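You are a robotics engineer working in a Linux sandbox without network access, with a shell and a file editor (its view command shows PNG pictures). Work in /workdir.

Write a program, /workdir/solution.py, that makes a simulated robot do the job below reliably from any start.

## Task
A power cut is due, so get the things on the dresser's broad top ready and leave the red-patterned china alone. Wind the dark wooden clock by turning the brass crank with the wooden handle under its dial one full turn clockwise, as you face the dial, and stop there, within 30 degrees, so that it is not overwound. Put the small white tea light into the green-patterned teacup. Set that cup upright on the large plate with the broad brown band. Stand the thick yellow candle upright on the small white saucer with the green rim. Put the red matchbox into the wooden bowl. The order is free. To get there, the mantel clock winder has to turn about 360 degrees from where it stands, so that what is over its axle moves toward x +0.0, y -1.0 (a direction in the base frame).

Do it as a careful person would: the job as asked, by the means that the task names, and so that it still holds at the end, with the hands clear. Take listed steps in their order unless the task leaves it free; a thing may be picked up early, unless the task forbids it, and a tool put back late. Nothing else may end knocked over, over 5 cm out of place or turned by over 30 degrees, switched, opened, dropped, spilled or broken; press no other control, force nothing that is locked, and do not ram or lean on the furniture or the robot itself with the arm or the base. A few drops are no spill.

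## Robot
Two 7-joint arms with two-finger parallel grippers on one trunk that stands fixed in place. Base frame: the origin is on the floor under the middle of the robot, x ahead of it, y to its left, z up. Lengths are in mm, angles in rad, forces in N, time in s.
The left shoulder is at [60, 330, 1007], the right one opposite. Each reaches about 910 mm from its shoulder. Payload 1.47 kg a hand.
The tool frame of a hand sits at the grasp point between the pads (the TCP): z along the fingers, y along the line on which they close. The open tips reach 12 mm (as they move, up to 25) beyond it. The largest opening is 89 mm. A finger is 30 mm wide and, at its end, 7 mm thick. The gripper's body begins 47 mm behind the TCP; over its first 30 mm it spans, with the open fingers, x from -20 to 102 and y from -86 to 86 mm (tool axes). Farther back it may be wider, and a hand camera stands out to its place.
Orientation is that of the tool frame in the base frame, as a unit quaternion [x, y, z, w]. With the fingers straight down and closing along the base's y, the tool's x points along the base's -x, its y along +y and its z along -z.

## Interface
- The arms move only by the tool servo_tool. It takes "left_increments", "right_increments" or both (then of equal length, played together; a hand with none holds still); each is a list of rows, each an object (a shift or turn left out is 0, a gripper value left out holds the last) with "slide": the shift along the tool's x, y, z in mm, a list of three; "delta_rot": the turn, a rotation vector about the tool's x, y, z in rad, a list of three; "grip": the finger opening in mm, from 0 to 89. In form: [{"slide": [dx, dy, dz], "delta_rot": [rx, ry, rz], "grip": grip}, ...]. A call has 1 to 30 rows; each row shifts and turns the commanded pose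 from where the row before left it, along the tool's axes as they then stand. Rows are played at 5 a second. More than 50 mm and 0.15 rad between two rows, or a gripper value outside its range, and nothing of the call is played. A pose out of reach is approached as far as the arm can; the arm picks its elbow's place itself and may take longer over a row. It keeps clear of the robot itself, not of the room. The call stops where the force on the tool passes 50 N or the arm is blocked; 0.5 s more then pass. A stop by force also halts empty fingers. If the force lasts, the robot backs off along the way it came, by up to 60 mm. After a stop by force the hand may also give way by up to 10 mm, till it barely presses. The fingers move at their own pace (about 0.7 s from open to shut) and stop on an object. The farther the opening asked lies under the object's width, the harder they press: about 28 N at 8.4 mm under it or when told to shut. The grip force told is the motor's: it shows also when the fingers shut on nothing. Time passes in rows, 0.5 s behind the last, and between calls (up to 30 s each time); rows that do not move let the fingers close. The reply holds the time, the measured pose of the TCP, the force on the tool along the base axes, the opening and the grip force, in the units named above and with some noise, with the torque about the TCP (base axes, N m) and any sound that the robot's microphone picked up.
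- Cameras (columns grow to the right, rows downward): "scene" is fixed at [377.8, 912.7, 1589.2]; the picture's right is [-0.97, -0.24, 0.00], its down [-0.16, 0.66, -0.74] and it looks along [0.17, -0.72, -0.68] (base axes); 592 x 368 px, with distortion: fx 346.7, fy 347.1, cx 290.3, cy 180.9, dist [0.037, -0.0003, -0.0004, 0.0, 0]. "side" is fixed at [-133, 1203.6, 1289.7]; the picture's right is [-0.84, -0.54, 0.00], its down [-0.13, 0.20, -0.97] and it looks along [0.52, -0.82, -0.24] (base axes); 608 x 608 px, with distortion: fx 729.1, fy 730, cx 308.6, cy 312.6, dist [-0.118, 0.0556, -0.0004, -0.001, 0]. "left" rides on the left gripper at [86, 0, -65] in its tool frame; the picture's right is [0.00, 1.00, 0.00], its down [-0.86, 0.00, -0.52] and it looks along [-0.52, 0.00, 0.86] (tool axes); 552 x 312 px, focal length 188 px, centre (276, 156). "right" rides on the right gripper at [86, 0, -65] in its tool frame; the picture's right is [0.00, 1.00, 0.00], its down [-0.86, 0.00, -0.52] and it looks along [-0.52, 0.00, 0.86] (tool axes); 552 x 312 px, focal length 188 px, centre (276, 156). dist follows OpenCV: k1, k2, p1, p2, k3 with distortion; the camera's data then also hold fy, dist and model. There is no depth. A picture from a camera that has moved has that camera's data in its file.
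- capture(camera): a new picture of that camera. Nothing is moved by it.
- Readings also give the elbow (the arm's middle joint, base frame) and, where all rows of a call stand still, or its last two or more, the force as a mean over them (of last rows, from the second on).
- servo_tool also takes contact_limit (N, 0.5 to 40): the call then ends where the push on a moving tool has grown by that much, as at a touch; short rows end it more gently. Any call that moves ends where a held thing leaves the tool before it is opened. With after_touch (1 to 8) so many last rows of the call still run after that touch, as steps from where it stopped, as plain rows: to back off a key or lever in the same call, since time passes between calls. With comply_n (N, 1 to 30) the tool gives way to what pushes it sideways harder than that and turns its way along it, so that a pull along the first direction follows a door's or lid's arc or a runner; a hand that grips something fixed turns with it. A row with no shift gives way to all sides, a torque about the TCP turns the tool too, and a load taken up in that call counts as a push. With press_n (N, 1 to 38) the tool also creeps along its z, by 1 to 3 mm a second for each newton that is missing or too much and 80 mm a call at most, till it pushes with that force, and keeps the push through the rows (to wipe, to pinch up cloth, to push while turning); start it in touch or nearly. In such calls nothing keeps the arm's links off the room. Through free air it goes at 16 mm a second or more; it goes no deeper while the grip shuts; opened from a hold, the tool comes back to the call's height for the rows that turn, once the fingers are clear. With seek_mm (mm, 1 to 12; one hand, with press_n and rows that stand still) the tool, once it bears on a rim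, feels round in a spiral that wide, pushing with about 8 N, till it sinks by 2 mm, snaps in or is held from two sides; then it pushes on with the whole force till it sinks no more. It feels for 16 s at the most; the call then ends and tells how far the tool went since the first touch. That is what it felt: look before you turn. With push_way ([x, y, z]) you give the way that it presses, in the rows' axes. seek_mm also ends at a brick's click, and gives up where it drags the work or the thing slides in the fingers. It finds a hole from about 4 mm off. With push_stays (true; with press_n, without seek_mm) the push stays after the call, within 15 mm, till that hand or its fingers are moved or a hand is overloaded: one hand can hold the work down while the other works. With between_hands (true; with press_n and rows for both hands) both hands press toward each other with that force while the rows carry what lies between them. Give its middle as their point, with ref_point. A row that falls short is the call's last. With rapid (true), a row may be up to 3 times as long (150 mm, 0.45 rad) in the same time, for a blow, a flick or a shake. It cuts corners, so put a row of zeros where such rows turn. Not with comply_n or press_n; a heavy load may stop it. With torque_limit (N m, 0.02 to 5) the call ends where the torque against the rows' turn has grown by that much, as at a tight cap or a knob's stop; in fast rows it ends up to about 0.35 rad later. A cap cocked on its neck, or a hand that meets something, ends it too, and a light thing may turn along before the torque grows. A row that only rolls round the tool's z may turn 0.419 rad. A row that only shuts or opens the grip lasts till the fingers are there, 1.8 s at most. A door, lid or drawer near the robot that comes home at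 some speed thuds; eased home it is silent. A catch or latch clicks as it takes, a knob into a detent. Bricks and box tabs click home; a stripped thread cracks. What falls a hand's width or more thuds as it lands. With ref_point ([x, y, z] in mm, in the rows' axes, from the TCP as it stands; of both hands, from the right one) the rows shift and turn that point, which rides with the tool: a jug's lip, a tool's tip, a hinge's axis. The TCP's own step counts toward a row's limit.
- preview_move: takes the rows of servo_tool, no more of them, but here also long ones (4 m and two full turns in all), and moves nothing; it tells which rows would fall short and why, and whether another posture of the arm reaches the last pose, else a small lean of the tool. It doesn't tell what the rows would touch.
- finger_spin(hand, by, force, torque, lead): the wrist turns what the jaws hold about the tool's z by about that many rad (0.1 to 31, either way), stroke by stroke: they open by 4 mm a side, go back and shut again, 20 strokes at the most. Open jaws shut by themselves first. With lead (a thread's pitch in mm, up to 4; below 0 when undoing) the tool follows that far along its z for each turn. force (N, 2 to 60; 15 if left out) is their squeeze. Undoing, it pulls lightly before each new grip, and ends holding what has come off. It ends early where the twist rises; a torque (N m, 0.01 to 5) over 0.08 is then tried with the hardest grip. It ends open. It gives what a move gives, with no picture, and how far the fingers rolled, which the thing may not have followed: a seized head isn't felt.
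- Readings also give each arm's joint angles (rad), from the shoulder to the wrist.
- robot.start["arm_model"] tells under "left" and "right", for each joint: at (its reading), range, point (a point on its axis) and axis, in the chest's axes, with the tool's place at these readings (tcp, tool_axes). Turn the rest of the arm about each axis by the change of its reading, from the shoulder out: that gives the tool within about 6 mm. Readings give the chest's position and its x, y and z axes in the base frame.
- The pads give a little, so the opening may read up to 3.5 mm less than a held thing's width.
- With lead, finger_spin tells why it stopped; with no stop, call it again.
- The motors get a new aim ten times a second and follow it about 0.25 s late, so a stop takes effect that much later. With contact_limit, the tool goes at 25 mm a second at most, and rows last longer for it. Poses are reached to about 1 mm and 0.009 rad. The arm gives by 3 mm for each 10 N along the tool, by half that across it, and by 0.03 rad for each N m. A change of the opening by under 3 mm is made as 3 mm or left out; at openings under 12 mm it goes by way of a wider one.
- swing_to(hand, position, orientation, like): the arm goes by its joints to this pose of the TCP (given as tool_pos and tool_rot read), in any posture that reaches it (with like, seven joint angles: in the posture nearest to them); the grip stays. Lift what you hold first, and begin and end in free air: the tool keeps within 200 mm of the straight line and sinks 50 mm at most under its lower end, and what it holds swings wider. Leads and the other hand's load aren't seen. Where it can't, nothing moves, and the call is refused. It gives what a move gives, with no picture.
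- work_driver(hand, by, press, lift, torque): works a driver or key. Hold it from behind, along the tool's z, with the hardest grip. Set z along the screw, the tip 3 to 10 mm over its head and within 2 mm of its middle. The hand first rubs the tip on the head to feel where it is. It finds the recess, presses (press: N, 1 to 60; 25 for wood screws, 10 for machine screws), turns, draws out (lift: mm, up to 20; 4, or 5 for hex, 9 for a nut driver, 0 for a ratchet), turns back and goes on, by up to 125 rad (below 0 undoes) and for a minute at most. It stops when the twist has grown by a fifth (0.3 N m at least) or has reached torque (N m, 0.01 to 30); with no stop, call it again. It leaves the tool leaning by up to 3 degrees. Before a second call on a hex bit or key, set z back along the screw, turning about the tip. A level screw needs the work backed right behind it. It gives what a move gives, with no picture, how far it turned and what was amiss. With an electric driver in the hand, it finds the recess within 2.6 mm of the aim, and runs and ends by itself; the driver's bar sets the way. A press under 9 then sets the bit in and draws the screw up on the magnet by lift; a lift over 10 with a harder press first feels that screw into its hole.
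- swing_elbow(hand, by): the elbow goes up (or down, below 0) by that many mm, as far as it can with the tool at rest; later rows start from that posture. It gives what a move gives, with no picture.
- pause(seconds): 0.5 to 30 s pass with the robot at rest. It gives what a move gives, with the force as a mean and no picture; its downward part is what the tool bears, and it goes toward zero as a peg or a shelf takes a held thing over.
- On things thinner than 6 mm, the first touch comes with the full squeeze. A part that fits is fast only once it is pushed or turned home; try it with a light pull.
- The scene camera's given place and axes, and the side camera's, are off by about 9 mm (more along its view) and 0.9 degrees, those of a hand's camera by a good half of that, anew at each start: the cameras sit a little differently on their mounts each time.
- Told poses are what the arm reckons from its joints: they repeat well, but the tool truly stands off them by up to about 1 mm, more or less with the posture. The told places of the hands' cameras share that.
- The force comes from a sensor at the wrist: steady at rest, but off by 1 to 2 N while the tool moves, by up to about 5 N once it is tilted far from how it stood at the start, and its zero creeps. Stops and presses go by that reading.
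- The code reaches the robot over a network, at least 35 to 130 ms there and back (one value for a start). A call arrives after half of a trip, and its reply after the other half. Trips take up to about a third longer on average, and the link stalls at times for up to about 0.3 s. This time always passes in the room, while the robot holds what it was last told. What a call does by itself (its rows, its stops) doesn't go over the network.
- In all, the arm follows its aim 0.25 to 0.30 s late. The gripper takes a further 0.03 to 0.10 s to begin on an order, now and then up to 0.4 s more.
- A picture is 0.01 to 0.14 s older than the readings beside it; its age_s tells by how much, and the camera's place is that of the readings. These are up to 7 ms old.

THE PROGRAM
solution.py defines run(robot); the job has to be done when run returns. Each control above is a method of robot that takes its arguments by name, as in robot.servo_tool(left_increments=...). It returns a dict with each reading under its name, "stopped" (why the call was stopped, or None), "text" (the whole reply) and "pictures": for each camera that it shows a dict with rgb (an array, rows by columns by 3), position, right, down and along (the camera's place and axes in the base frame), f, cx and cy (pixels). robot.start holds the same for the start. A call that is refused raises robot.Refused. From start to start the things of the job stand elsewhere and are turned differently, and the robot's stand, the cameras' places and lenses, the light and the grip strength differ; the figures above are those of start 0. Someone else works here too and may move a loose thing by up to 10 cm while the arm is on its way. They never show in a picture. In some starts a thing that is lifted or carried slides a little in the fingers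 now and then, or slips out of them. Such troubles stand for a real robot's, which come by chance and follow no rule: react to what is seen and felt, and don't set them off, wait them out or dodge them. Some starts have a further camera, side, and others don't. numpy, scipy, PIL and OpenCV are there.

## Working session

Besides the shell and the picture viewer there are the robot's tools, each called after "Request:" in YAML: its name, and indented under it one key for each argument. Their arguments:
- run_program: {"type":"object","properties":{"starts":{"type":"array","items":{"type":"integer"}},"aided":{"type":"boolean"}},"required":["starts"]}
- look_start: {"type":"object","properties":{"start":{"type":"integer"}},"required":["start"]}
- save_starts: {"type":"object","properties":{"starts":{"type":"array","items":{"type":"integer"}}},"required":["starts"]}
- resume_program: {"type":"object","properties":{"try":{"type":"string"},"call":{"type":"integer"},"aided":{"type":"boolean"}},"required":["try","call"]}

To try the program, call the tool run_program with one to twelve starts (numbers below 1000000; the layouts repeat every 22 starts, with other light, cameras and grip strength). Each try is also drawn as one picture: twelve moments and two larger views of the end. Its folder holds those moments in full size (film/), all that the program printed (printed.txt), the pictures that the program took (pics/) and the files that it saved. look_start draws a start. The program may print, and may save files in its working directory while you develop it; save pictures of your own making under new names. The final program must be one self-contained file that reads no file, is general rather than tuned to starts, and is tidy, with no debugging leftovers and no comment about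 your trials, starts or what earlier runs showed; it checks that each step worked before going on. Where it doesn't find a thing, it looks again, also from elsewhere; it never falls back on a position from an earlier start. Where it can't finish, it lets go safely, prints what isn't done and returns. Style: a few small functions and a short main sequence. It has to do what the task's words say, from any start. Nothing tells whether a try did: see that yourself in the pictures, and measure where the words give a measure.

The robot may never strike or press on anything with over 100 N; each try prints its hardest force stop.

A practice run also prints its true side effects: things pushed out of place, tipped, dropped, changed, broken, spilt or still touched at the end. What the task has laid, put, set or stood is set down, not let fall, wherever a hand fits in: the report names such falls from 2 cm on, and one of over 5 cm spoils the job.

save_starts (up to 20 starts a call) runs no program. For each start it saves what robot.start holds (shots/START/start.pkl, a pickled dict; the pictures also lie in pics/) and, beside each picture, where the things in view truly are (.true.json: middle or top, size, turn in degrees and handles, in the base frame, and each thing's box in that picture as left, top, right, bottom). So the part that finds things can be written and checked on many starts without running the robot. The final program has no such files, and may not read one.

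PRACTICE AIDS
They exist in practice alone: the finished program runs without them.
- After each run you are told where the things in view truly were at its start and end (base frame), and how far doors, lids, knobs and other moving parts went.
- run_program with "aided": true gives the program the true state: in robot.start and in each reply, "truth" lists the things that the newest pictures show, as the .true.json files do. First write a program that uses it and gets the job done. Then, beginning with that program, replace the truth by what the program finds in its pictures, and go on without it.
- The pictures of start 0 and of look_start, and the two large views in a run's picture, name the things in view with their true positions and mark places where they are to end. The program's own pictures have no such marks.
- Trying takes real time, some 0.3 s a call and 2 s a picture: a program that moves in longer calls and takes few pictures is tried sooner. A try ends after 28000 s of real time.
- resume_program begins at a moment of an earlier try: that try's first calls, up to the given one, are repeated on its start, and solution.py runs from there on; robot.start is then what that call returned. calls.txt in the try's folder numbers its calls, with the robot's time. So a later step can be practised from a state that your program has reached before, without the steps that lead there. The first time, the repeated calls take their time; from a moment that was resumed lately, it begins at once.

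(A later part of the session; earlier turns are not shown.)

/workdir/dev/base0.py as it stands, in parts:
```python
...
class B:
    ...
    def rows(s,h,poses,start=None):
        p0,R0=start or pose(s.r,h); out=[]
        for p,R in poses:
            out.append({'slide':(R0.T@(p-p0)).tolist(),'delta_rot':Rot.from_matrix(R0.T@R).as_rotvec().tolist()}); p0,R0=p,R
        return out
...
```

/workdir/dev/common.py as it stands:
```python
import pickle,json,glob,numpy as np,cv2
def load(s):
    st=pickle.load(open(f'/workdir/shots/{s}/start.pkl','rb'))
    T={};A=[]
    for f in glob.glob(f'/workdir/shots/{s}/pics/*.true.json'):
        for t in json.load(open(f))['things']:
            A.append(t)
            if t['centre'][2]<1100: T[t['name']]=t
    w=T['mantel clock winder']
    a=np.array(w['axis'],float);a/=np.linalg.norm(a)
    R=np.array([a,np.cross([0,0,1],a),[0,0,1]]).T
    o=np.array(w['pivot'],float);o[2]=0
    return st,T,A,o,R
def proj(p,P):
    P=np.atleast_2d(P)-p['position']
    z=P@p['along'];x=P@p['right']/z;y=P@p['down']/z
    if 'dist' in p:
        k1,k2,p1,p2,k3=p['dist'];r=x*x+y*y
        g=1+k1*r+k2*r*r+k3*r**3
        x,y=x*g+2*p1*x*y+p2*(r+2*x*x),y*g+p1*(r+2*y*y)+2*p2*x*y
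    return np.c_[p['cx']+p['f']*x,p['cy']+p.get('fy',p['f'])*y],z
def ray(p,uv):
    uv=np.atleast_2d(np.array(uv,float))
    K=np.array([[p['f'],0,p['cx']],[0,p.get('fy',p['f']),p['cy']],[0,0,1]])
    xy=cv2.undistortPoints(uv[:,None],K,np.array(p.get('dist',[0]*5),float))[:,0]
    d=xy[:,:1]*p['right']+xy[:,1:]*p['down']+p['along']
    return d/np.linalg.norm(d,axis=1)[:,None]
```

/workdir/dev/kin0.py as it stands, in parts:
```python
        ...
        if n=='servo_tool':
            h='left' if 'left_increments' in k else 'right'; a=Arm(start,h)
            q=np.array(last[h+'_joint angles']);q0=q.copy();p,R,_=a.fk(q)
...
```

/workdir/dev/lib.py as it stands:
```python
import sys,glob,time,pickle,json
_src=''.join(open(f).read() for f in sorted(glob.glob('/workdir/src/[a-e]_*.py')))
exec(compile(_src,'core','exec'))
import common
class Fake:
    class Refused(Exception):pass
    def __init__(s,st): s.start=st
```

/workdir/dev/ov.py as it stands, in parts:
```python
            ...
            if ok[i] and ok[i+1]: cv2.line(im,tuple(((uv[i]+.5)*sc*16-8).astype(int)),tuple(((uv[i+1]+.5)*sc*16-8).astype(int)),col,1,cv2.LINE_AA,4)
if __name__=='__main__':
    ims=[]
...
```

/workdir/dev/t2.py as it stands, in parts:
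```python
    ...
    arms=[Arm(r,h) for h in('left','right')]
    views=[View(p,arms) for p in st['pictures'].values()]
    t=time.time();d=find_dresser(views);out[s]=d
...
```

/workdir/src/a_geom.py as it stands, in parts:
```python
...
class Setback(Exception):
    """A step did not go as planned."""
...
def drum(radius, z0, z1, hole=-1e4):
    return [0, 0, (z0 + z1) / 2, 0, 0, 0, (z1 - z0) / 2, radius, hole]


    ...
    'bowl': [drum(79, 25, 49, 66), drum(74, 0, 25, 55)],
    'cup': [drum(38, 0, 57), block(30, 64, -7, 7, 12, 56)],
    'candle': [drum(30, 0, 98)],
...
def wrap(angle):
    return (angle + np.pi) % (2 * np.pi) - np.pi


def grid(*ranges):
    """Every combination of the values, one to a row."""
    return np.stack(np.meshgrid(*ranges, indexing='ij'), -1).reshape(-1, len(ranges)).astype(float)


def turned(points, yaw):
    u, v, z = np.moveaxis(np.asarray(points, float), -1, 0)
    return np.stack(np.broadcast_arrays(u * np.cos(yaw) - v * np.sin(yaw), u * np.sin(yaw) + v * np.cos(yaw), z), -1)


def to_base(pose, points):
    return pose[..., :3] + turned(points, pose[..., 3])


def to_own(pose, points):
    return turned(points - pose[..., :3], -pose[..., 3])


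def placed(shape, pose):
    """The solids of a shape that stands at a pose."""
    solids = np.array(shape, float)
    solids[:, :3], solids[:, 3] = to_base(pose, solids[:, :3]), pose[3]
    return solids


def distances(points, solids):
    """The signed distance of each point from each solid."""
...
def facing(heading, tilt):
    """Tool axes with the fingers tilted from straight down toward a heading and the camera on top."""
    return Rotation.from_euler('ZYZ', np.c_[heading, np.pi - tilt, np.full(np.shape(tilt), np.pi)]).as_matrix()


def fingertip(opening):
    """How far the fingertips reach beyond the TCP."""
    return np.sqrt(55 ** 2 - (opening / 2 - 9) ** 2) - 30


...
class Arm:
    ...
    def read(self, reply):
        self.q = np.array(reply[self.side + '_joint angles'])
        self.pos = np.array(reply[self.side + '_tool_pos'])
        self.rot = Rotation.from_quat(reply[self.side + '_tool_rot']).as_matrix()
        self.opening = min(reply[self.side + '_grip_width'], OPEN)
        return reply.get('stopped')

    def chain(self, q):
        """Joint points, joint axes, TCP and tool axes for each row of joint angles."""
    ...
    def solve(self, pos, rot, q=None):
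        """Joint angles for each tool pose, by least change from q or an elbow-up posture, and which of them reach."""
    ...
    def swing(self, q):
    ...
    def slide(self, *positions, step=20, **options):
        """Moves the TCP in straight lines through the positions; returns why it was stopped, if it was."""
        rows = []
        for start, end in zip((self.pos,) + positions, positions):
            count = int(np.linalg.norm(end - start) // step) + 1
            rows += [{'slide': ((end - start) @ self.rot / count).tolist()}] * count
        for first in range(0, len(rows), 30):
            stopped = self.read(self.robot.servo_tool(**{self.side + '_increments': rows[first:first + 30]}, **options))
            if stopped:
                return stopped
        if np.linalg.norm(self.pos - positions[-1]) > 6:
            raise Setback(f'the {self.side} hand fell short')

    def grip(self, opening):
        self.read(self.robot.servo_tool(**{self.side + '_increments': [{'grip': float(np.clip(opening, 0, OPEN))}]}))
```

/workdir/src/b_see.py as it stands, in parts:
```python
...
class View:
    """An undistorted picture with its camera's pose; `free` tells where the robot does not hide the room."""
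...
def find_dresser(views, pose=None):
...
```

View /tmp/a.png

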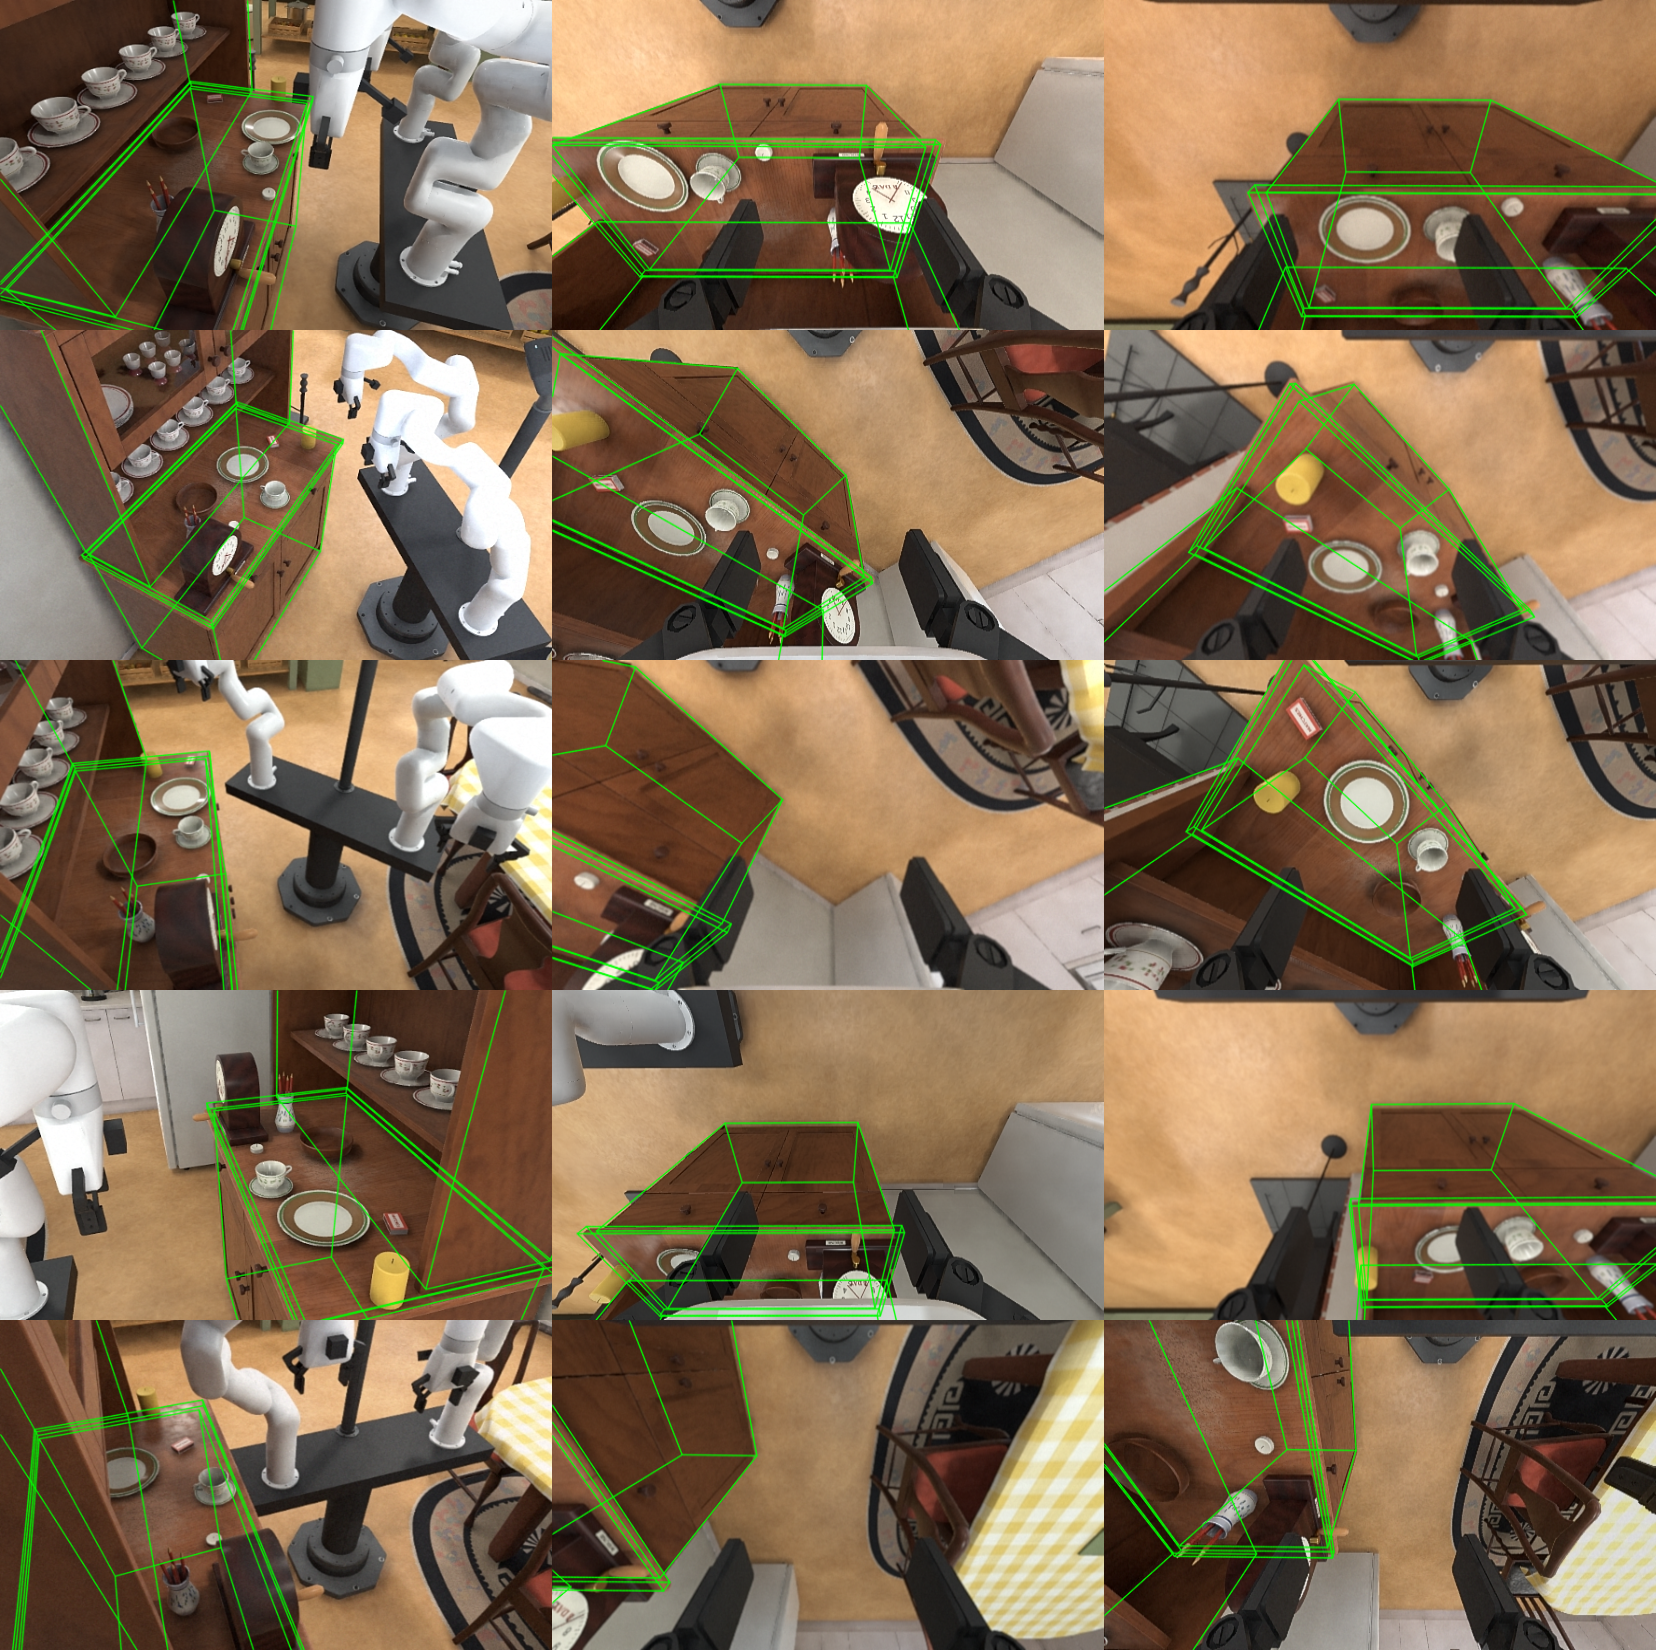

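```bash
cd /workdir/src; cat > c_plan.py <<'E'


# ---------------------------------------------------------------- planning

LEVERS = np.array([650, 650, 450, 450, 250, 280, 120])
MARGIN = 18


def detours(arm, ends, count):
    """Random postures round and between two ends that keep the tilt of an end's tool."""
    end = RANDOM.integers(2, size=count)
    spread, share, inward, upward = RANDOM.uniform(size=(4, count))
    q = ends[end]
    q[:, 0] += spread * (share * (ends[1 - end, 0] - q[:, 0]) + RANDOM.normal(0, 0.25, count))
    _, _, pos, rot = arm.chain(q)
    pos[:, :2] -= (pos - arm.shoulder)[:, :2] * (spread * (0.7 * inward - 0.1))[:, None]
    pos[:, 2] += spread * (upward - 0.15) * (130 if arm.cargo else 350)
    twist = Rotation.from_rotvec(np.outer(spread * RANDOM.normal(0, 0.35, count), UP)).as_matrix()
    q, reached = arm.solve(pos, twist @ rot, q)
    return q[reached]


def route(arm, goal, gaps):
    """The postures that lead to goal with all gaps kept open, from a lazily checked roadmap. Loads are kept low."""
    nodes, checked = np.array([arm.q, goal]), {}

    def clear(a, b):
        if (a, b) not in checked:
            room = gaps(np.linspace(nodes[a], nodes[b], int(np.linalg.norm((nodes[a] - nodes[b]) * LEVERS) / 12) + 3))
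            checked[a, b] = checked[b, a] = (room >= np.minimum(MARGIN, np.minimum(room[0], room[-1])) - 2).all()
        return checked[a, b]

    for _ in range(8):
        height = (arm.chain(nodes)[2][:, 2] - TOP) / 60 * bool(arm.cargo)
        cost = (np.linalg.norm((nodes[:, None] - nodes) * LEVERS, axis=2) + 40) * (1 + height + height[:, None])
        for _ in range(min(len(nodes) ** 2, 200)):
            for edge in (edge for edge, good in checked.items() if not good):
                cost[edge] = 0
            total, before = dijkstra(cost, indices=1, return_predecessors=True)
            if np.isinf(total[0]):
                break
            path = [0]
            while path[-1] != 1:
                path.append(before[path[-1]])
            if all([clear(a, b) for a, b in zip(path, path[1:])]):
                return nodes[path[1:]]
        more = detours(arm, nodes[:2], 90)
        nodes = np.vstack([nodes, more[gaps(more).min(1) > MARGIN / 2]])
    raise Setback(f'no clear way for the {arm.side} arm')


Cargo = namedtuple('Cargo', 'name outline up')
Way = namedtuple('Way', 'cost arm rot pos q tilt width')


class Cell:
    """The robot and what it knows of the dresser and the things on it."""

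    def __init__(self, robot):
        self.robot, self.arms = robot, [Arm(robot, 'left'), Arm(robot, 'right')]
        self.views = [View(picture, self.arms) for picture in robot.start['pictures'].values()]
        self.poses = {'dresser': find_dresser(self.views)}
        self.poses['clutter'] = self.poses['dresser']
        self.rests = {}

    def other(self, arm):
        return self.arms[1 - self.arms.index(arm)]

    def things(self, without=()):
        return np.vstack([placed(SHAPES[name], pose) for name, pose in self.poses.items() if name not in without])

    def obstacles(self, arm, other_q, without=()):
        columns = [placed([drum(70, 0, 900), drum(100, 900, 1070)], each.shoulder.tolist()[:2] + np.zeros(1).tolist() * 2)
                   for each in []]
        columns = [placed([drum(70, 0, 900), drum(100, 900, 1070)], np.r_[each.shoulder[:2], 0, 0]) for each in self.arms]
        other = [] if other_q is None else [self.other(arm).solids(other_q)]
        return np.vstack([self.things(without), STAND, *columns, *other])

    def ways(self, arm, heading, tilt, path, opening=OPEN, width=0, cost=0, without=(), allowed=True):
        """The feasible ones of many options. In each the hand keeps a heading and tilt and visits path(tool axes)."""
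        rot, q, visited = facing(heading, tilt), None, []
        positions, index = np.array(path(rot)), np.arange(len(rot))
        cost = cost + np.zeros(len(rot))
        solids = self.obstacles(arm, self.rests.get(self.other(arm)), without)
        for pos in positions:
            q, good = arm.solve(pos[index], rot[index], q)
            gaps = arm.gaps(q, opening, solids)
            strain = 0.12 * (q[:, [2, 4]] ** 2).sum(1) + 0.04 * q[:, 6] ** 2 + 0.5 * np.exp((arm.LOW[3] - q[:, 3]) / 0.15)
            cost[index] += (2 * np.exp(-gaps.clip(0) / 8).sum(1) + strain) / len(positions)
            visited.append(dict(zip(index, q)))
            good &= gaps.min(1) > 0
            index, q = index[good], q[good]
            if not len(index):
                break
        return [Way(cost[i] + 0.05 * np.linalg.norm(visited[0][i] - arm.q), arm, rot[i], positions[:, i],
                    [stop[i] for stop in visited], tilt[i], width) for i in index]

    def move(self, arm, goal):
        """Takes the arm to these joint angles. A load stays upright and over the dresser."""
        cargo, dresser = arm.cargo, self.poses['dresser']
        solids = self.obstacles(arm, self.other(arm).q, [cargo.name] if cargo else [])

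        def gaps(q):
            room = arm.gaps(q, arm.opening, solids)
            if not cargo:
                return room
            _, _, pos, rot = arm.chain(q)
            load = distances(pos[:, None] + cargo.outline @ rot.transpose(0, 2, 1), solids).min(1)
            return np.c_[room, load, 450 * ((rot @ cargo.up)[:, 2] - 0.94), to_own(dresser, pos)[:, 0] - 20]

        for q in route(arm, goal, gaps):
            for part in np.linspace(arm.q, q, int(abs(q - arm.q)[:6].max() / 0.8) + 2)[1:]:
                arm.swing(part)

    def rest(self, arm):
        """Folds the arm away beside the dresser."""
        if arm not in self.rests:
            heading = np.radians(np.arange(-150, 151, 15))
            aside = self.poses['dresser'][3] - 1.4 * arm.sense
            spots = arm.shoulder + turned([260, 0, 220], heading)
            self.rests[arm] = best(self.ways(arm, heading, 0 * heading, lambda rot: [spots], cost=abs(heading - aside))).q[0]
        if abs(arm.q - self.rests[arm]).max() > 0.2:
            self.move(arm, self.rests[arm])

    def travel(self, arm, goal):
        self.rest(self.other(arm))
        self.move(arm, goal)

    def snap(self, arm):
        view = View(self.robot.capture(camera=arm.side)['pictures'][arm.side], self.arms, arm)
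        self.views.append(view)
        return view

    def look_at(self, point, heading, reach, tilt=0.9):
        """Takes a picture of a point from about this heading, distance and tilt of the hand."""
        turn, lean, farther = grid(np.radians(np.arange(-75, 76, 15)), (-0.4, -0.2, 0, 0.2, 0.4), (0.8, 1, 1.2)).T
        camera = np.c_[86 - 0.36 * reach * farther, 0 * farther, 0.93 * reach * farther - 65]
        cost = turn ** 2 + 4 * lean ** 2 + 4 * (farther - 1) ** 2
        options = [way for arm in self.arms for way in
                   self.ways(arm, heading + turn, tilt + lean, lambda rot: [point - np.einsum('nij,nj->ni', rot, camera)], cost=cost)]
        way = best(options)
        self.travel(way.arm, way.q[0])
        return self.snap(way.arm)


def best(ways):
    if not ways:
        raise Setback('out of reach')
    return min(ways, key=lambda way: way.cost)
E
python - <<'E'
s=open('/workdir/src/c_plan.py').read()
a=s.index("        columns = [placed([drum(70, 0, 900), drum(100, 900, 1070)], each.shoulder.tolist()");b=s.index("        columns = [placed([drum(70, 0, 900), drum(100, 900, 1070)], np.r_")
open('/workdir/src/c_plan.py','w').write(s[:a]+s[b:])
E
cat > d_task.py <<'E'


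# ---------------------------------------------------------------- moving things

Job = namedtuple('Job', 'goal seat rise width height bite slack tilt')
JOBS = {
    'tea light': Job('cup', seat=37, rise=42, width=38, height=13, bite=7, slack=4.5, tilt=20),
    'cup': Job('plate', seat=4, rise=32, width=75, height=57, bite=24, slack=14, tilt=60),
    'candle': Job('saucer', seat=4, rise=28, width=60, height=70, bite=20, slack=20, tilt=60),
    'matchbox': Job('bowl', seat=4, rise=65, width=37, height=13, bite=10, slack=12, tilt=60),
}
HEADINGS = np.radians(np.arange(-180, 180, 15))
BACK = 70
LIFT = 24


def stances(cell, arm, name, foot, headings, tilts, width, opening, rise):
    """Ways to have the fingers round a thing at foot; each visits that pose, one drawn back and one raised."""
    job = JOBS[name]
    heading, tilt = grid(headings, tilts).T

    def path(rot):
        height = np.maximum(job.height, 3 + job.bite * np.cos(tilt) + 15 * np.sin(tilt))
        pos = foot + np.outer(height, UP) - (fingertip(width) - job.bite) * rot[:, :, 2]
        return [pos, pos - BACK * rot[:, :, 2], pos + rise * UP]
    return cell.ways(arm, heading, tilt, path, min(opening, OPEN), width, tilt ** 2 * (8 if name == 'tea light' else 1), [name])


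def grasps(cell, arm, name, pose):
    tilts = np.radians(np.r_[0:JOBS[name].tilt + 1:7.5])
    sides = [(HEADINGS, JOBS[name].width)]
    if name == 'matchbox':
        sides = [(pose[3] + np.array([0, np.pi]), 37), (pose[3] + np.array([-np.pi, np.pi]) / 2, 60)]
    if name == 'cup':
        sides = [(HEADINGS[abs(np.sin(HEADINGS - pose[3])) < 0.7], JOBS[name].width)]
    return [way for headings, width in sides
            for way in stances(cell, arm, name, pose[:3], headings, tilts, width, width + 28, LIFT)]


def landings(cell, arm, name, spot, tilts, width):
    """Ways to set a thing down on a spot of the dresser, or on its goal if spot is None."""
    job = JOBS[name]
    foot, rise = (cell.poses[job.goal][:3] + job.seat * UP, job.rise) if spot is None else (spot[:3], LIFT)
    return stances(cell, arm, name, foot, HEADINGS, tilts, width, width + job.slack, rise)


def moves(cell, name, pose, spot):
    """The grasps of a thing at pose with which the same hand can also set it down."""
    found = []
    for arm in cell.arms:
        picks = grasps(cell, arm, name, pose)
        for width in {pick.width for pick in picks}:
            drops = landings(cell, arm, name, spot, sorted({pick.tilt for pick in picks}), width)
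            found += [pick._replace(cost=pick.cost + min(costs)) for pick in picks
                      if pick.width == width and (costs := [drop.cost for drop in drops if drop.tilt == pick.tilt])]
    return found


def free_spots(cell, name, near):
    """Bare places on the dresser, roomy ones near a point first."""
    spots = to_base(cell.poses['dresser'], grid(np.arange(70, 300, 35), np.arange(-420, 421, 35), [0]))
    room = distances(spots + 8 * UP, cell.things([name])[2:]).min(1)
    order = np.argsort(np.linalg.norm(spots - near, axis=1) - 3 * np.minimum(room, 90))
    return [np.r_[spots[i], cell.poses['dresser'][3]] for i in order if room[i] > 48]


def plan_move(cell, name):
    """The best grasp and where it leads: to the goal (None), else to a spot from which the goal can be reached."""
    pose = cell.poses[name]
    direct = moves(cell, name, pose, None)
    if direct:
        return best(direct), None
    for spot in free_spots(cell, name, (pose[:3] + cell.poses[JOBS[name].goal][:3]) / 2)[:30]:
        if (first := moves(cell, name, pose, spot)) and moves(cell, name, spot, None):
            return best(first), spot
    raise Setback(f'the {name} cannot be brought to the {JOBS[name].goal}')


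def pick_up(cell, name):
    """Looks, grasps and lifts; returns the grasp and the spot it was planned for."""
    for _ in range(5):
        grasp, spot = plan_move(cell, name)
        arm, before = grasp.arm, cell.poses[name]
        cell.travel(arm, grasp.q[1])
        shift = cell.update(name, cell.snap(arm)) - before
        if np.linalg.norm(shift[:3]) < 5 and abs(wrap(shift[3])) < 0.12:
            break
    else:
        raise Setback(f'the {name} is not seen in one place')
    arm.grip(grasp.width + 28)
    if arm.slide(grasp.pos[1] + shift[:3]) or arm.slide(grasp.pos[0] + shift[:3], step=5, contact_limit=4):
        arm.slide(grasp.pos[1])
        raise Setback(f'the fingers met something beside the {name}')
    arm.grip(grasp.width - 12)
    if abs(arm.opening - grasp.width + 1) > 5:
        let_go(arm, OPEN)
        raise Setback(f'the {name} was missed')
    corners = [to_base(solid[:4], turned([solid[7], 0, 0], angle) + solid[4:7] * np.sign([np.cos(angle), np.sin(angle), level]))
               for solid in placed(SHAPES[name], cell.poses[name]) for angle in np.arange(0.1, 6.3, 0.52) for level in (-1, 1)]
    arm.cargo = Cargo(name, (corners - arm.pos) @ arm.rot, UP @ arm.rot)
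    if arm.slide(arm.pos + LIFT * UP, step=8):
        raise Setback(f'the {name} did not come up')
    return grasp, spot


def let_go(arm, opening):
    arm.cargo = None
    arm.grip(opening)
    arm.slide(arm.pos - BACK * arm.rot[:, 2])
    arm.grip(OPEN)


def set_down(cell, name, grasp, spot):
    arm, job, shift = grasp.arm, JOBS[name], np.zeros(3)
    for _ in range(5):
        landing = best(landings(cell, arm, name, spot, [grasp.tilt], grasp.width))
        cell.travel(arm, landing.q[2])
        if spot is None:
            before = cell.poses[job.goal]
            shift = (cell.update(job.goal, cell.snap(arm)) - before)[:3]
        if np.linalg.norm(shift) < 8:
            break
    target = landing.pos[0] + shift
    arm.slide(landing.pos[2] + shift)
    hangs = name == 'tea light' and spot is None
    touched = arm.slide(target - (0 if hangs else 10) * UP, step=3, contact_limit=3)
    print('   set down', name, touched, (arm.pos - target).round(1), arm.opening)
    if arm.pos[2] > target[2] + 14:
        raise Setback(f'the {name} met something on its way down')
    carried = cell.poses[name]
    heading = np.arctan2(*(landing.rot @ grasp.rot.T)[1::-1, 0])
    cell.poses[name] = np.r_[carried[:3] + target - grasp.pos[0] + to_base(np.r_[0, 0, 0, heading], grasp.pos[0] - carried[:3]) * [-1, -1, 0]
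                             + (grasp.pos[0] - carried[:3]) * [1, 1, 0], carried[3] + heading]
    if hangs:
        arm.grip(arm.opening + job.slack + 1.5)
    let_go(arm, 28 if hangs else grasp.width + job.slack)
    cell.update(name, cell.snap(arm))


def is_done(cell, name):
    goal = JOBS[name].goal
    return np.linalg.norm((cell.poses[name] - cell.poses[goal])[:2]) < {'cup': 22, 'plate': 35, 'saucer': 14, 'bowl': 40}[goal]


def put(cell, name):
    for _ in range(6):
        try:
            if is_done(cell, name):
                return True
            set_down(cell, name, *pick_up(cell, name))
        except Setback as setback:
            print(f'{name}: {setback}')
            if any(arm.cargo for arm in cell.arms):
                raise
    return False


# ---------------------------------------------------------------- winding

CRANK, HANDLE, AXLE = 30, 12.5, 74
PINCH = 0


def crank_path(clock, rot, angles):
    """TCP positions that push the handle through these angles, clockwise from the bottom, for each row of tool axes."""
    path = []
    for angle in angles:
        ahead = turned([0, np.cos(angle), np.sin(angle)], clock[3])
        handle = to_base(clock, [-73, CRANK * np.sin(angle), AXLE - CRANK * np.cos(angle)])
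        behind = HANDLE + abs(ahead @ rot) @ [15, PINCH / 2 + 8, 8]
        path.append(handle - np.outer(behind, ahead) - (fingertip(PINCH) - 12) * rot[:, :, 2])
    return path


def crank_way(cell):
    """How a hand can push the handle all the way round; it begins drawn back from the crank."""
    clock = cell.poses['clock']
    turn, tilt = grid(np.radians(np.arange(-40, 41, 10)), np.radians([58, 65, 72, 79])).T

    def path(rot):
        circle = crank_path(clock, rot, np.radians(np.arange(0, 360, 45)))
        drawn_back = [pos - turned([60, 0, 0], clock[3]) for pos in circle[::2]]
        return [np.mean(drawn_back, 0) - turned([15, 0, 0], clock[3])] + drawn_back + circle
    cost = 6 * turn ** 2 + 6 * (tilt - 1.3) ** 2
    return best([way for arm in cell.arms for way in cell.ways(arm, clock[3] + turn, tilt, path, 30, cost=cost, without=['clock'])])


def push_crank(cell, way, start, end):
    clock, arm = cell.poses['clock'], way.arm
    out = -turned([60, 0, 0], clock[3])
    path = [pos[0] for pos in crank_path(clock, way.rot[None], np.r_[start - 0.45:end:0.09, end, end - 0.3])]
    arm.grip(PINCH)
    stopped = arm.slide(path[0] + out) or arm.slide(path[0], step=6, contact_limit=4) or arm.slide(*path[1:])
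    arm.slide(arm.pos + out, way.pos[0])
    arm.grip(OPEN)
    if stopped:
        print('crank:', stopped)


def wind(cell):
    first = angle = None
    for _ in range(8):
        way = crank_way(cell)
        cell.travel(way.arm, way.q[0])
        view = cell.snap(way.arm)
        cell.update('clock', view)
        seen = cell.crank_angle(view)
        first, angle = (seen, seen) if first is None else (first, angle - 1.5 + (seen - angle + 1.5) % (2 * np.pi))
        print('   crank', np.degrees(angle))
        left = first + 2 * np.pi - angle
        if left < 0.25:
            return left > -0.5
        push_crank(cell, way, angle, angle + (left - 0.1 if left < 4 else np.pi))
    return False


def run(robot):
    cell = Cell(robot)
    cell.survey()
    done = {name: put(cell, name) for name in JOBS}
    done['clock'] = wind(cell)
    for arm in cell.arms:
        cell.rest(arm)
    print(done)
E
cd ../dev; cat > patch_aided.py <<'E'


# ---- dev only
import pickle, time
NAMES={'tea light':'tea light','teacup':'cup','saucer':'saucer','brown-rimmed plate':'plate','candle':'candle','matchbox':'matchbox','wooden dish':'bowl','pencil vase':'vase'}
def truth_poses(things):
    out={}
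    for t in things:
        if t['centre'][2]>1100: continue
        if t['name']=='mantel clock winder':
            out['clock']=np.r_[t['pivot'][:2],TOP,np.arctan2(t['axis'][1],t['axis'][0])]; out['crank']=np.radians(t['now'])
        elif t['name'] in NAMES:
            p=np.r_[t['centre'][:2],t['foot_top_z'][0],np.radians(t['yaw'])]
            if t['name']=='teacup': p[:3]=to_base(p,[-13,0,0])
            out[NAMES[t['name']]]=p
    return out
class Rec:
    def __init__(s,robot):
        s.robot=robot;s.start=robot.start;s.Refused=robot.Refused;s.log=[];s.truth=truth_poses(robot.start.get('truth',[]));s.t0=time.time()
    def __getattr__(s,name):
        def call(**k):
            r=getattr(s.robot,name)(**k);s.log.append((name,k,r));s.truth.update(truth_poses(r.get('truth') or []))
            if name=='swing_to':
                e=np.array(r[k['hand']+'_joint angles'])-k['like']
                if abs(e).max()>.05: print('   swing off',e.round(2))
            if r.get('stopped'): print('   stop',len(s.log),name,r['stopped'])
            return r
        return call
def survey(self):
    d=self.poses['dresser']
    for v in (320,0,-320):
        self.look_at(to_base(d,[220,v,0]),d[3],460)
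    del self.poses['clutter']
    self.poses['dresser']=find_dresser(self.views,d)
    print('dresser',d.round(3),self.poses['dresser'].round(3))
    self.poses.update({k:v for k,v in self.robot.truth.items() if k!='crank'})
def update(self,name,view):
    p=self.robot.truth[name].copy()
    if name not in('cup','matchbox','clock'): p[3]=self.poses[name][3]
    if name=='matchbox': p[3]=self.poses[name][3]+wrap(2*(p[3]-self.poses[name][3]))/2
    self.poses[name]=p
    return p
Cell.survey=survey;Cell.update=update;Cell.crank_angle=lambda self,view:self.robot.truth['crank']
_run=run
def run(robot):
    rec=Rec(robot)
    try:_run(rec)
    finally:
        print('calls',len(rec.log),'real',round(time.time()-rec.t0),'cpu',round(time.process_time()))
        if not hasattr(robot,'mock'): pickle.dump((robot.start,rec.log),open('log.pkl','wb'))
E
cat > mock.py <<'E'
from lib import *
exec(open('/workdir/dev/patch_aided.py').read())
import traceback
class Mock:
    """kinematic stand-in"""
    mock=True
    class Refused(Exception):pass
    def __init__(s,n):
        st,T,A,o,R=common.load(n);s.start=dict(st,truth=list(T.values()));s.T=T
        s.arms={h:Arm(s,h) for h in('left','right')};s.held=None;s.P=truth_poses(T.values());s.n=0
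    def reply(s,stopped=None):
        r={'stopped':stopped}
        for h,a in s.arms.items():
            _,_,p,R=a.chain(a.q[None]);a.pos,a.rot=p[0],R[0]
            r.update({h+'_joint angles':a.q,h+'_tool_pos':p[0],h+'_tool_rot':Rotation.from_matrix(R[0]).as_quat(),h+'_grip_width':a.opening})
        return r
    def swing_to(s,hand,position,orientation,like):
        s.arms[hand].q=np.array(like);s.n+=1;return s.reply()
    def capture(s,camera): return {'pictures':{camera:s.start['pictures'][camera]}}
    def servo_tool(s,**k):
        h='left' if 'left_increments' in k else 'right';a=s.arms[h];rows=k[h+'_increments']
        if 'grip' in rows[0]:
            a.opening=rows[0]['grip']
            if s.want is not None: a.opening+=11
            return s.reply()
        p=a.pos+a.rot@np.sum([r['slide'] for r in rows],0)
        lo=Arm.LOW.copy();Arm.LOW=np.array([-3,-2,-3,.45,-3,-1.6,-3]);q,ok=a.solve(p[None],a.rot[None],a.q[None]);Arm.LOW=lo
        a.q=q[0];return s.reply()
def desc(w): return f"{w.arm.side[0]} h{np.degrees(np.arctan2(w.rot[0,1]*-1,w.rot[1,1]*1)+np.pi)%360:.0f} t{np.degrees(w.tilt):.0f} w{w.width} c{w.cost:.1f}"
def trial(n):
    m=Mock(n);rec=Rec(m);t=time.time()
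    cell=Cell(rec);d=cell.poses['dresser'];out=[]
    for v in (320,0,-320): out.append(cell.look_at(to_base(d,[220,v,0]),d[3],460).owner.side[0])
    del cell.poses['clutter'];cell.poses.update({k:v for k,v in rec.truth.items() if k!='crank'})
    for a in cell.arms: cell.rest(a)
    for name,job in JOBS.items():
      try:
        for i in range(3):
            g,spot=plan_move(cell,name);arm=g.arm
            cell.travel(arm,g.q[1]);arm.swing(g.q[0])
            corners = [to_base(solid[:4], turned([solid[7], 0, 0], angle) + solid[4:7] * np.sign([np.cos(angle), np.sin(angle), level]))
               for solid in placed(SHAPES[name], cell.poses[name]) for angle in np.arange(0.1, 6.3, 0.52) for level in (-1, 1)]
            arm.cargo = Cargo(name, (corners - arm.pos) @ arm.rot, UP @ arm.rot)
            arm.swing(g.q[2]);arm.opening=m.arms[arm.side].opening=g.width
            l=best(landings(cell,arm,name,spot,[g.tilt],g.width));n0=m.n;cell.travel(arm,l.q[2]);n1=m.n-n0
            arm.cargo=None;arm.swing(l.q[1]);arm.opening=m.arms[arm.side].opening=89
            hd=np.arctan2(*(l.rot @ g.rot.T)[1::-1, 0])
            cell.poses[name]=np.r_[cell.poses[job.goal][:3]+job.seat*UP if spot is None else spot[:3],cell.poses[name][3]+hd]
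            out.append(f"| {name[:3]} {desc(g)} ({n1})"+('' if spot is None else ' RELAY'))
            if spot is None:break
      except Setback as e:
        out.append(f'| {name} FAIL {e}')
        for a in cell.arms:a.cargo=None
    try:
        w=crank_way(cell);cell.travel(w.arm,w.q[0]);out.append('| crank '+desc(w))
        for a in cell.arms: cell.rest(a)
    except Setback as e: out.append(f'| crank FAIL {e}')
    print(n,round(time.time()-t),m.n,*out,flush=True)
if __name__=='__main__':
    for n in map(int,sys.argv[1:]):
        try:trial(n)
        except Exception: print(n);traceback.print_exc()
E
export OMP_NUM_THREADS=1; python mock.py 0 1 2
```

```text
0 16 36 l l l | tea light FAIL the tea light cannot be brought to the cup | cup l h345 t7 w75 c0.3 (2) | candle FAIL no clear way for the right arm | matchbox FAIL the matchbox cannot be brought to the bowl | crank l h340 t72 w0 c1.4
1 34 24 l l r | tea light FAIL the tea light cannot be brought to the cup | cup FAIL no clear way for the right arm | can r h330 t0 w60 c0.9 (2) | matchbox FAIL the matchbox cannot be brought to the bowl | crank FAIL no clear way for the right arm
2 24 20 l l l | tea light FAIL the tea light cannot be brought to the cup | cup FAIL no clear way for the right arm | candle FAIL no clear way for the right arm | mat r h210 t15 w37 c1.6 (2) | crank FAIL no clear way for the right arm
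```

```bash
cd /workdir/dev; sed -i "s/'cup': \[drum(38, 0, 57), /'cup': [drum(38, 0, 57, 35), /" ../src/a_geom.py
cat >> mock.py <<'E'
E
python - <<'E'
s=open('/workdir/dev/mock.py').read()
s=s.replace("def trial(n):","""_route=route
def route(arm,goal,gaps):
    try:return _route(arm,goal,gaps)
    except Setback:
        g=gaps(np.linspace(arm.q,goal,20));np.set_printoptions(linewidth=200,suppress=True)
        print('ROUTE',arm.side,arm.cargo and arm.cargo.name,arm.q.round(2),goal.round(2),'\\n',g.min(1).round(),g.argmin(1),g.shape);raise
import lib;lib.route=route
def trial(n):""")
open('/workdir/dev/mock.py','w').write(s)
E
export OMP_NUM_THREADS=1; python mock.py 0 1 2
```

```text
ROUTE right candle [ 0.28  0.05 -0.06  2.04 -0.13  0.67  0.31] [0.79 0.62 0.   1.22 0.   0.92 0.  ] 
 [24. 26. 27. 27. 17. 17. 18. 13. -6.  1. -1. -4. -0.  5. 20. 20. 19.  6.  8. 13.] [ 51  51 102 102  67  67  67  66  66  65  65  66  65  65  67  67  67  64  64  64] (20, 104)
0 13 42 l l l | tea l h345 t0 w38 c1.0 (2) | cup l h0 t0 w75 c0.2 (2) | candle FAIL no clear way for the right arm | matchbox FAIL the matchbox cannot be brought to the bowl | crank l h340 t72 w0 c1.4
ROUTE right None [-2.09 -0.56  0.    1.78  0.    1.92  0.  ] [ 0.19  0.76  0.01  0.95  0.01  1.18 -0.06] 
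 [  36.   43.   49.   55.   59.   34.  -23.  -78. -129.  -87.  -64.  -60.  -40.  -56.  -41.  -27.  -39.   -9.   25.   20.] [28 28 28 28 28  9  9  9  9  9  9  3  6  6  6  5  5  5 28 28] (20, 51)
ROUTE right None [-2.09 -0.56  0.    1.78  0.    1.92  0.  ] [ 0.13 -0.23 -0.01  2.43 -0.25  0.29  0.33] 
 [ 36.  38.  40.  41.  43.  45.  44.   2. -35. -67. -50. -25. -24.  27.  43.  58.  59.  60.  42.  40.] [28 28 28 28 28 28  9  9  9  9  9  9  3  3  5 28 28 28 14 14] (20, 51)
ROUTE right candle [-0.53 -0.3   0.    2.26  0.    1.17 -0.01] [ 0.17  0.27 -0.08  1.6   0.02  1.28  0.61] 
 [24. 27. 27. 27. 27. 27. 27. 27. 27. 27. 27. 27. 27. 27. 27. 12. -0. -0. -0.  1.] [ 50  50 100 100 100 100 100 100 100 100 100 100 100 100 100  64  64  64  64  65] (20, 102)
1 31 32 l l r | tea light FAIL no clear way for the right arm | cup FAIL no clear way for the right arm | candle FAIL no clear way for the right arm | matchbox FAIL the matchbox cannot be brought to the bowl | crank l h325 t79 w0 c0.9
ROUTE right None [-2.09 -0.56 -0.    1.78 -0.    1.92  0.  ] [ 0.41  0.6  -0.06  1.15 -0.02  1.27  0.37] 
 [  36.   42.   48.   53.   22.  -34.  -87. -114.  -72.  -46.  -43.  -41.  -55.  -43.  -26.  -39.  -27.   26.   38.   32.] [28 28 28 28  9  9  9  9  9  3  3  6  6  6  6  5  5  5 28 28] (20, 51)
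ROUTE right None [-2.09 -0.56 -0.    1.78 -0.    1.92  0.  ] [ 0.2   0.15 -0.02  1.7   0.    1.3   0.17] 
 [ 36.  40.  43.  47.  50.   5. -39. -79. -69. -38. -20. -18.  -8. -20. -33. -18.   6.  41.  66.  51.] [28 28 28 28 28  9  9  9  9  9  3  3  5  5  5  5  5  5 28 14] (20, 51)
ROUTE right None [-2.09 -0.56 -0.    1.78 -0.    1.92  0.  ] [-0.75 -0.15  0.08  1.99  0.01  1.3  -0.93] 
 [ 36.  38.  40.  42.  45.  46.  34.   4. -25. -52. -76. -64. -54. -59. -50. -24. -14. -32. -14.  20.] [28 28 28 28 28 28  9  9  9  9  9  9  9  9  9  3  3  3  3  5] (20, 51)
ROUTE right None [ 0.02  0.47 -0.    1.4  -0.    1.02  0.02] [-2.09 -0.56 -0.    1.78 -0.    1.92  0.  ] 
 [  20.   -8.  -38.  -50.  -35.  -42.  -43.  -56.  -71.  -54.  -94. -117. -113.  -64.  -13.   40.   51.   46.   41.   36.] [ 5  5  5  5  5  5  6  6  3  9  9  9  9  9  9  9 28 28 28 28] (20, 51)
2 31 22 l l l | tea light FAIL no clear way for the right arm | cup FAIL no clear way for the right arm | candle FAIL no clear way for the right arm | mat r h210 t15 w37 c1.6 (4) | crank FAIL no clear way for the right arm
```

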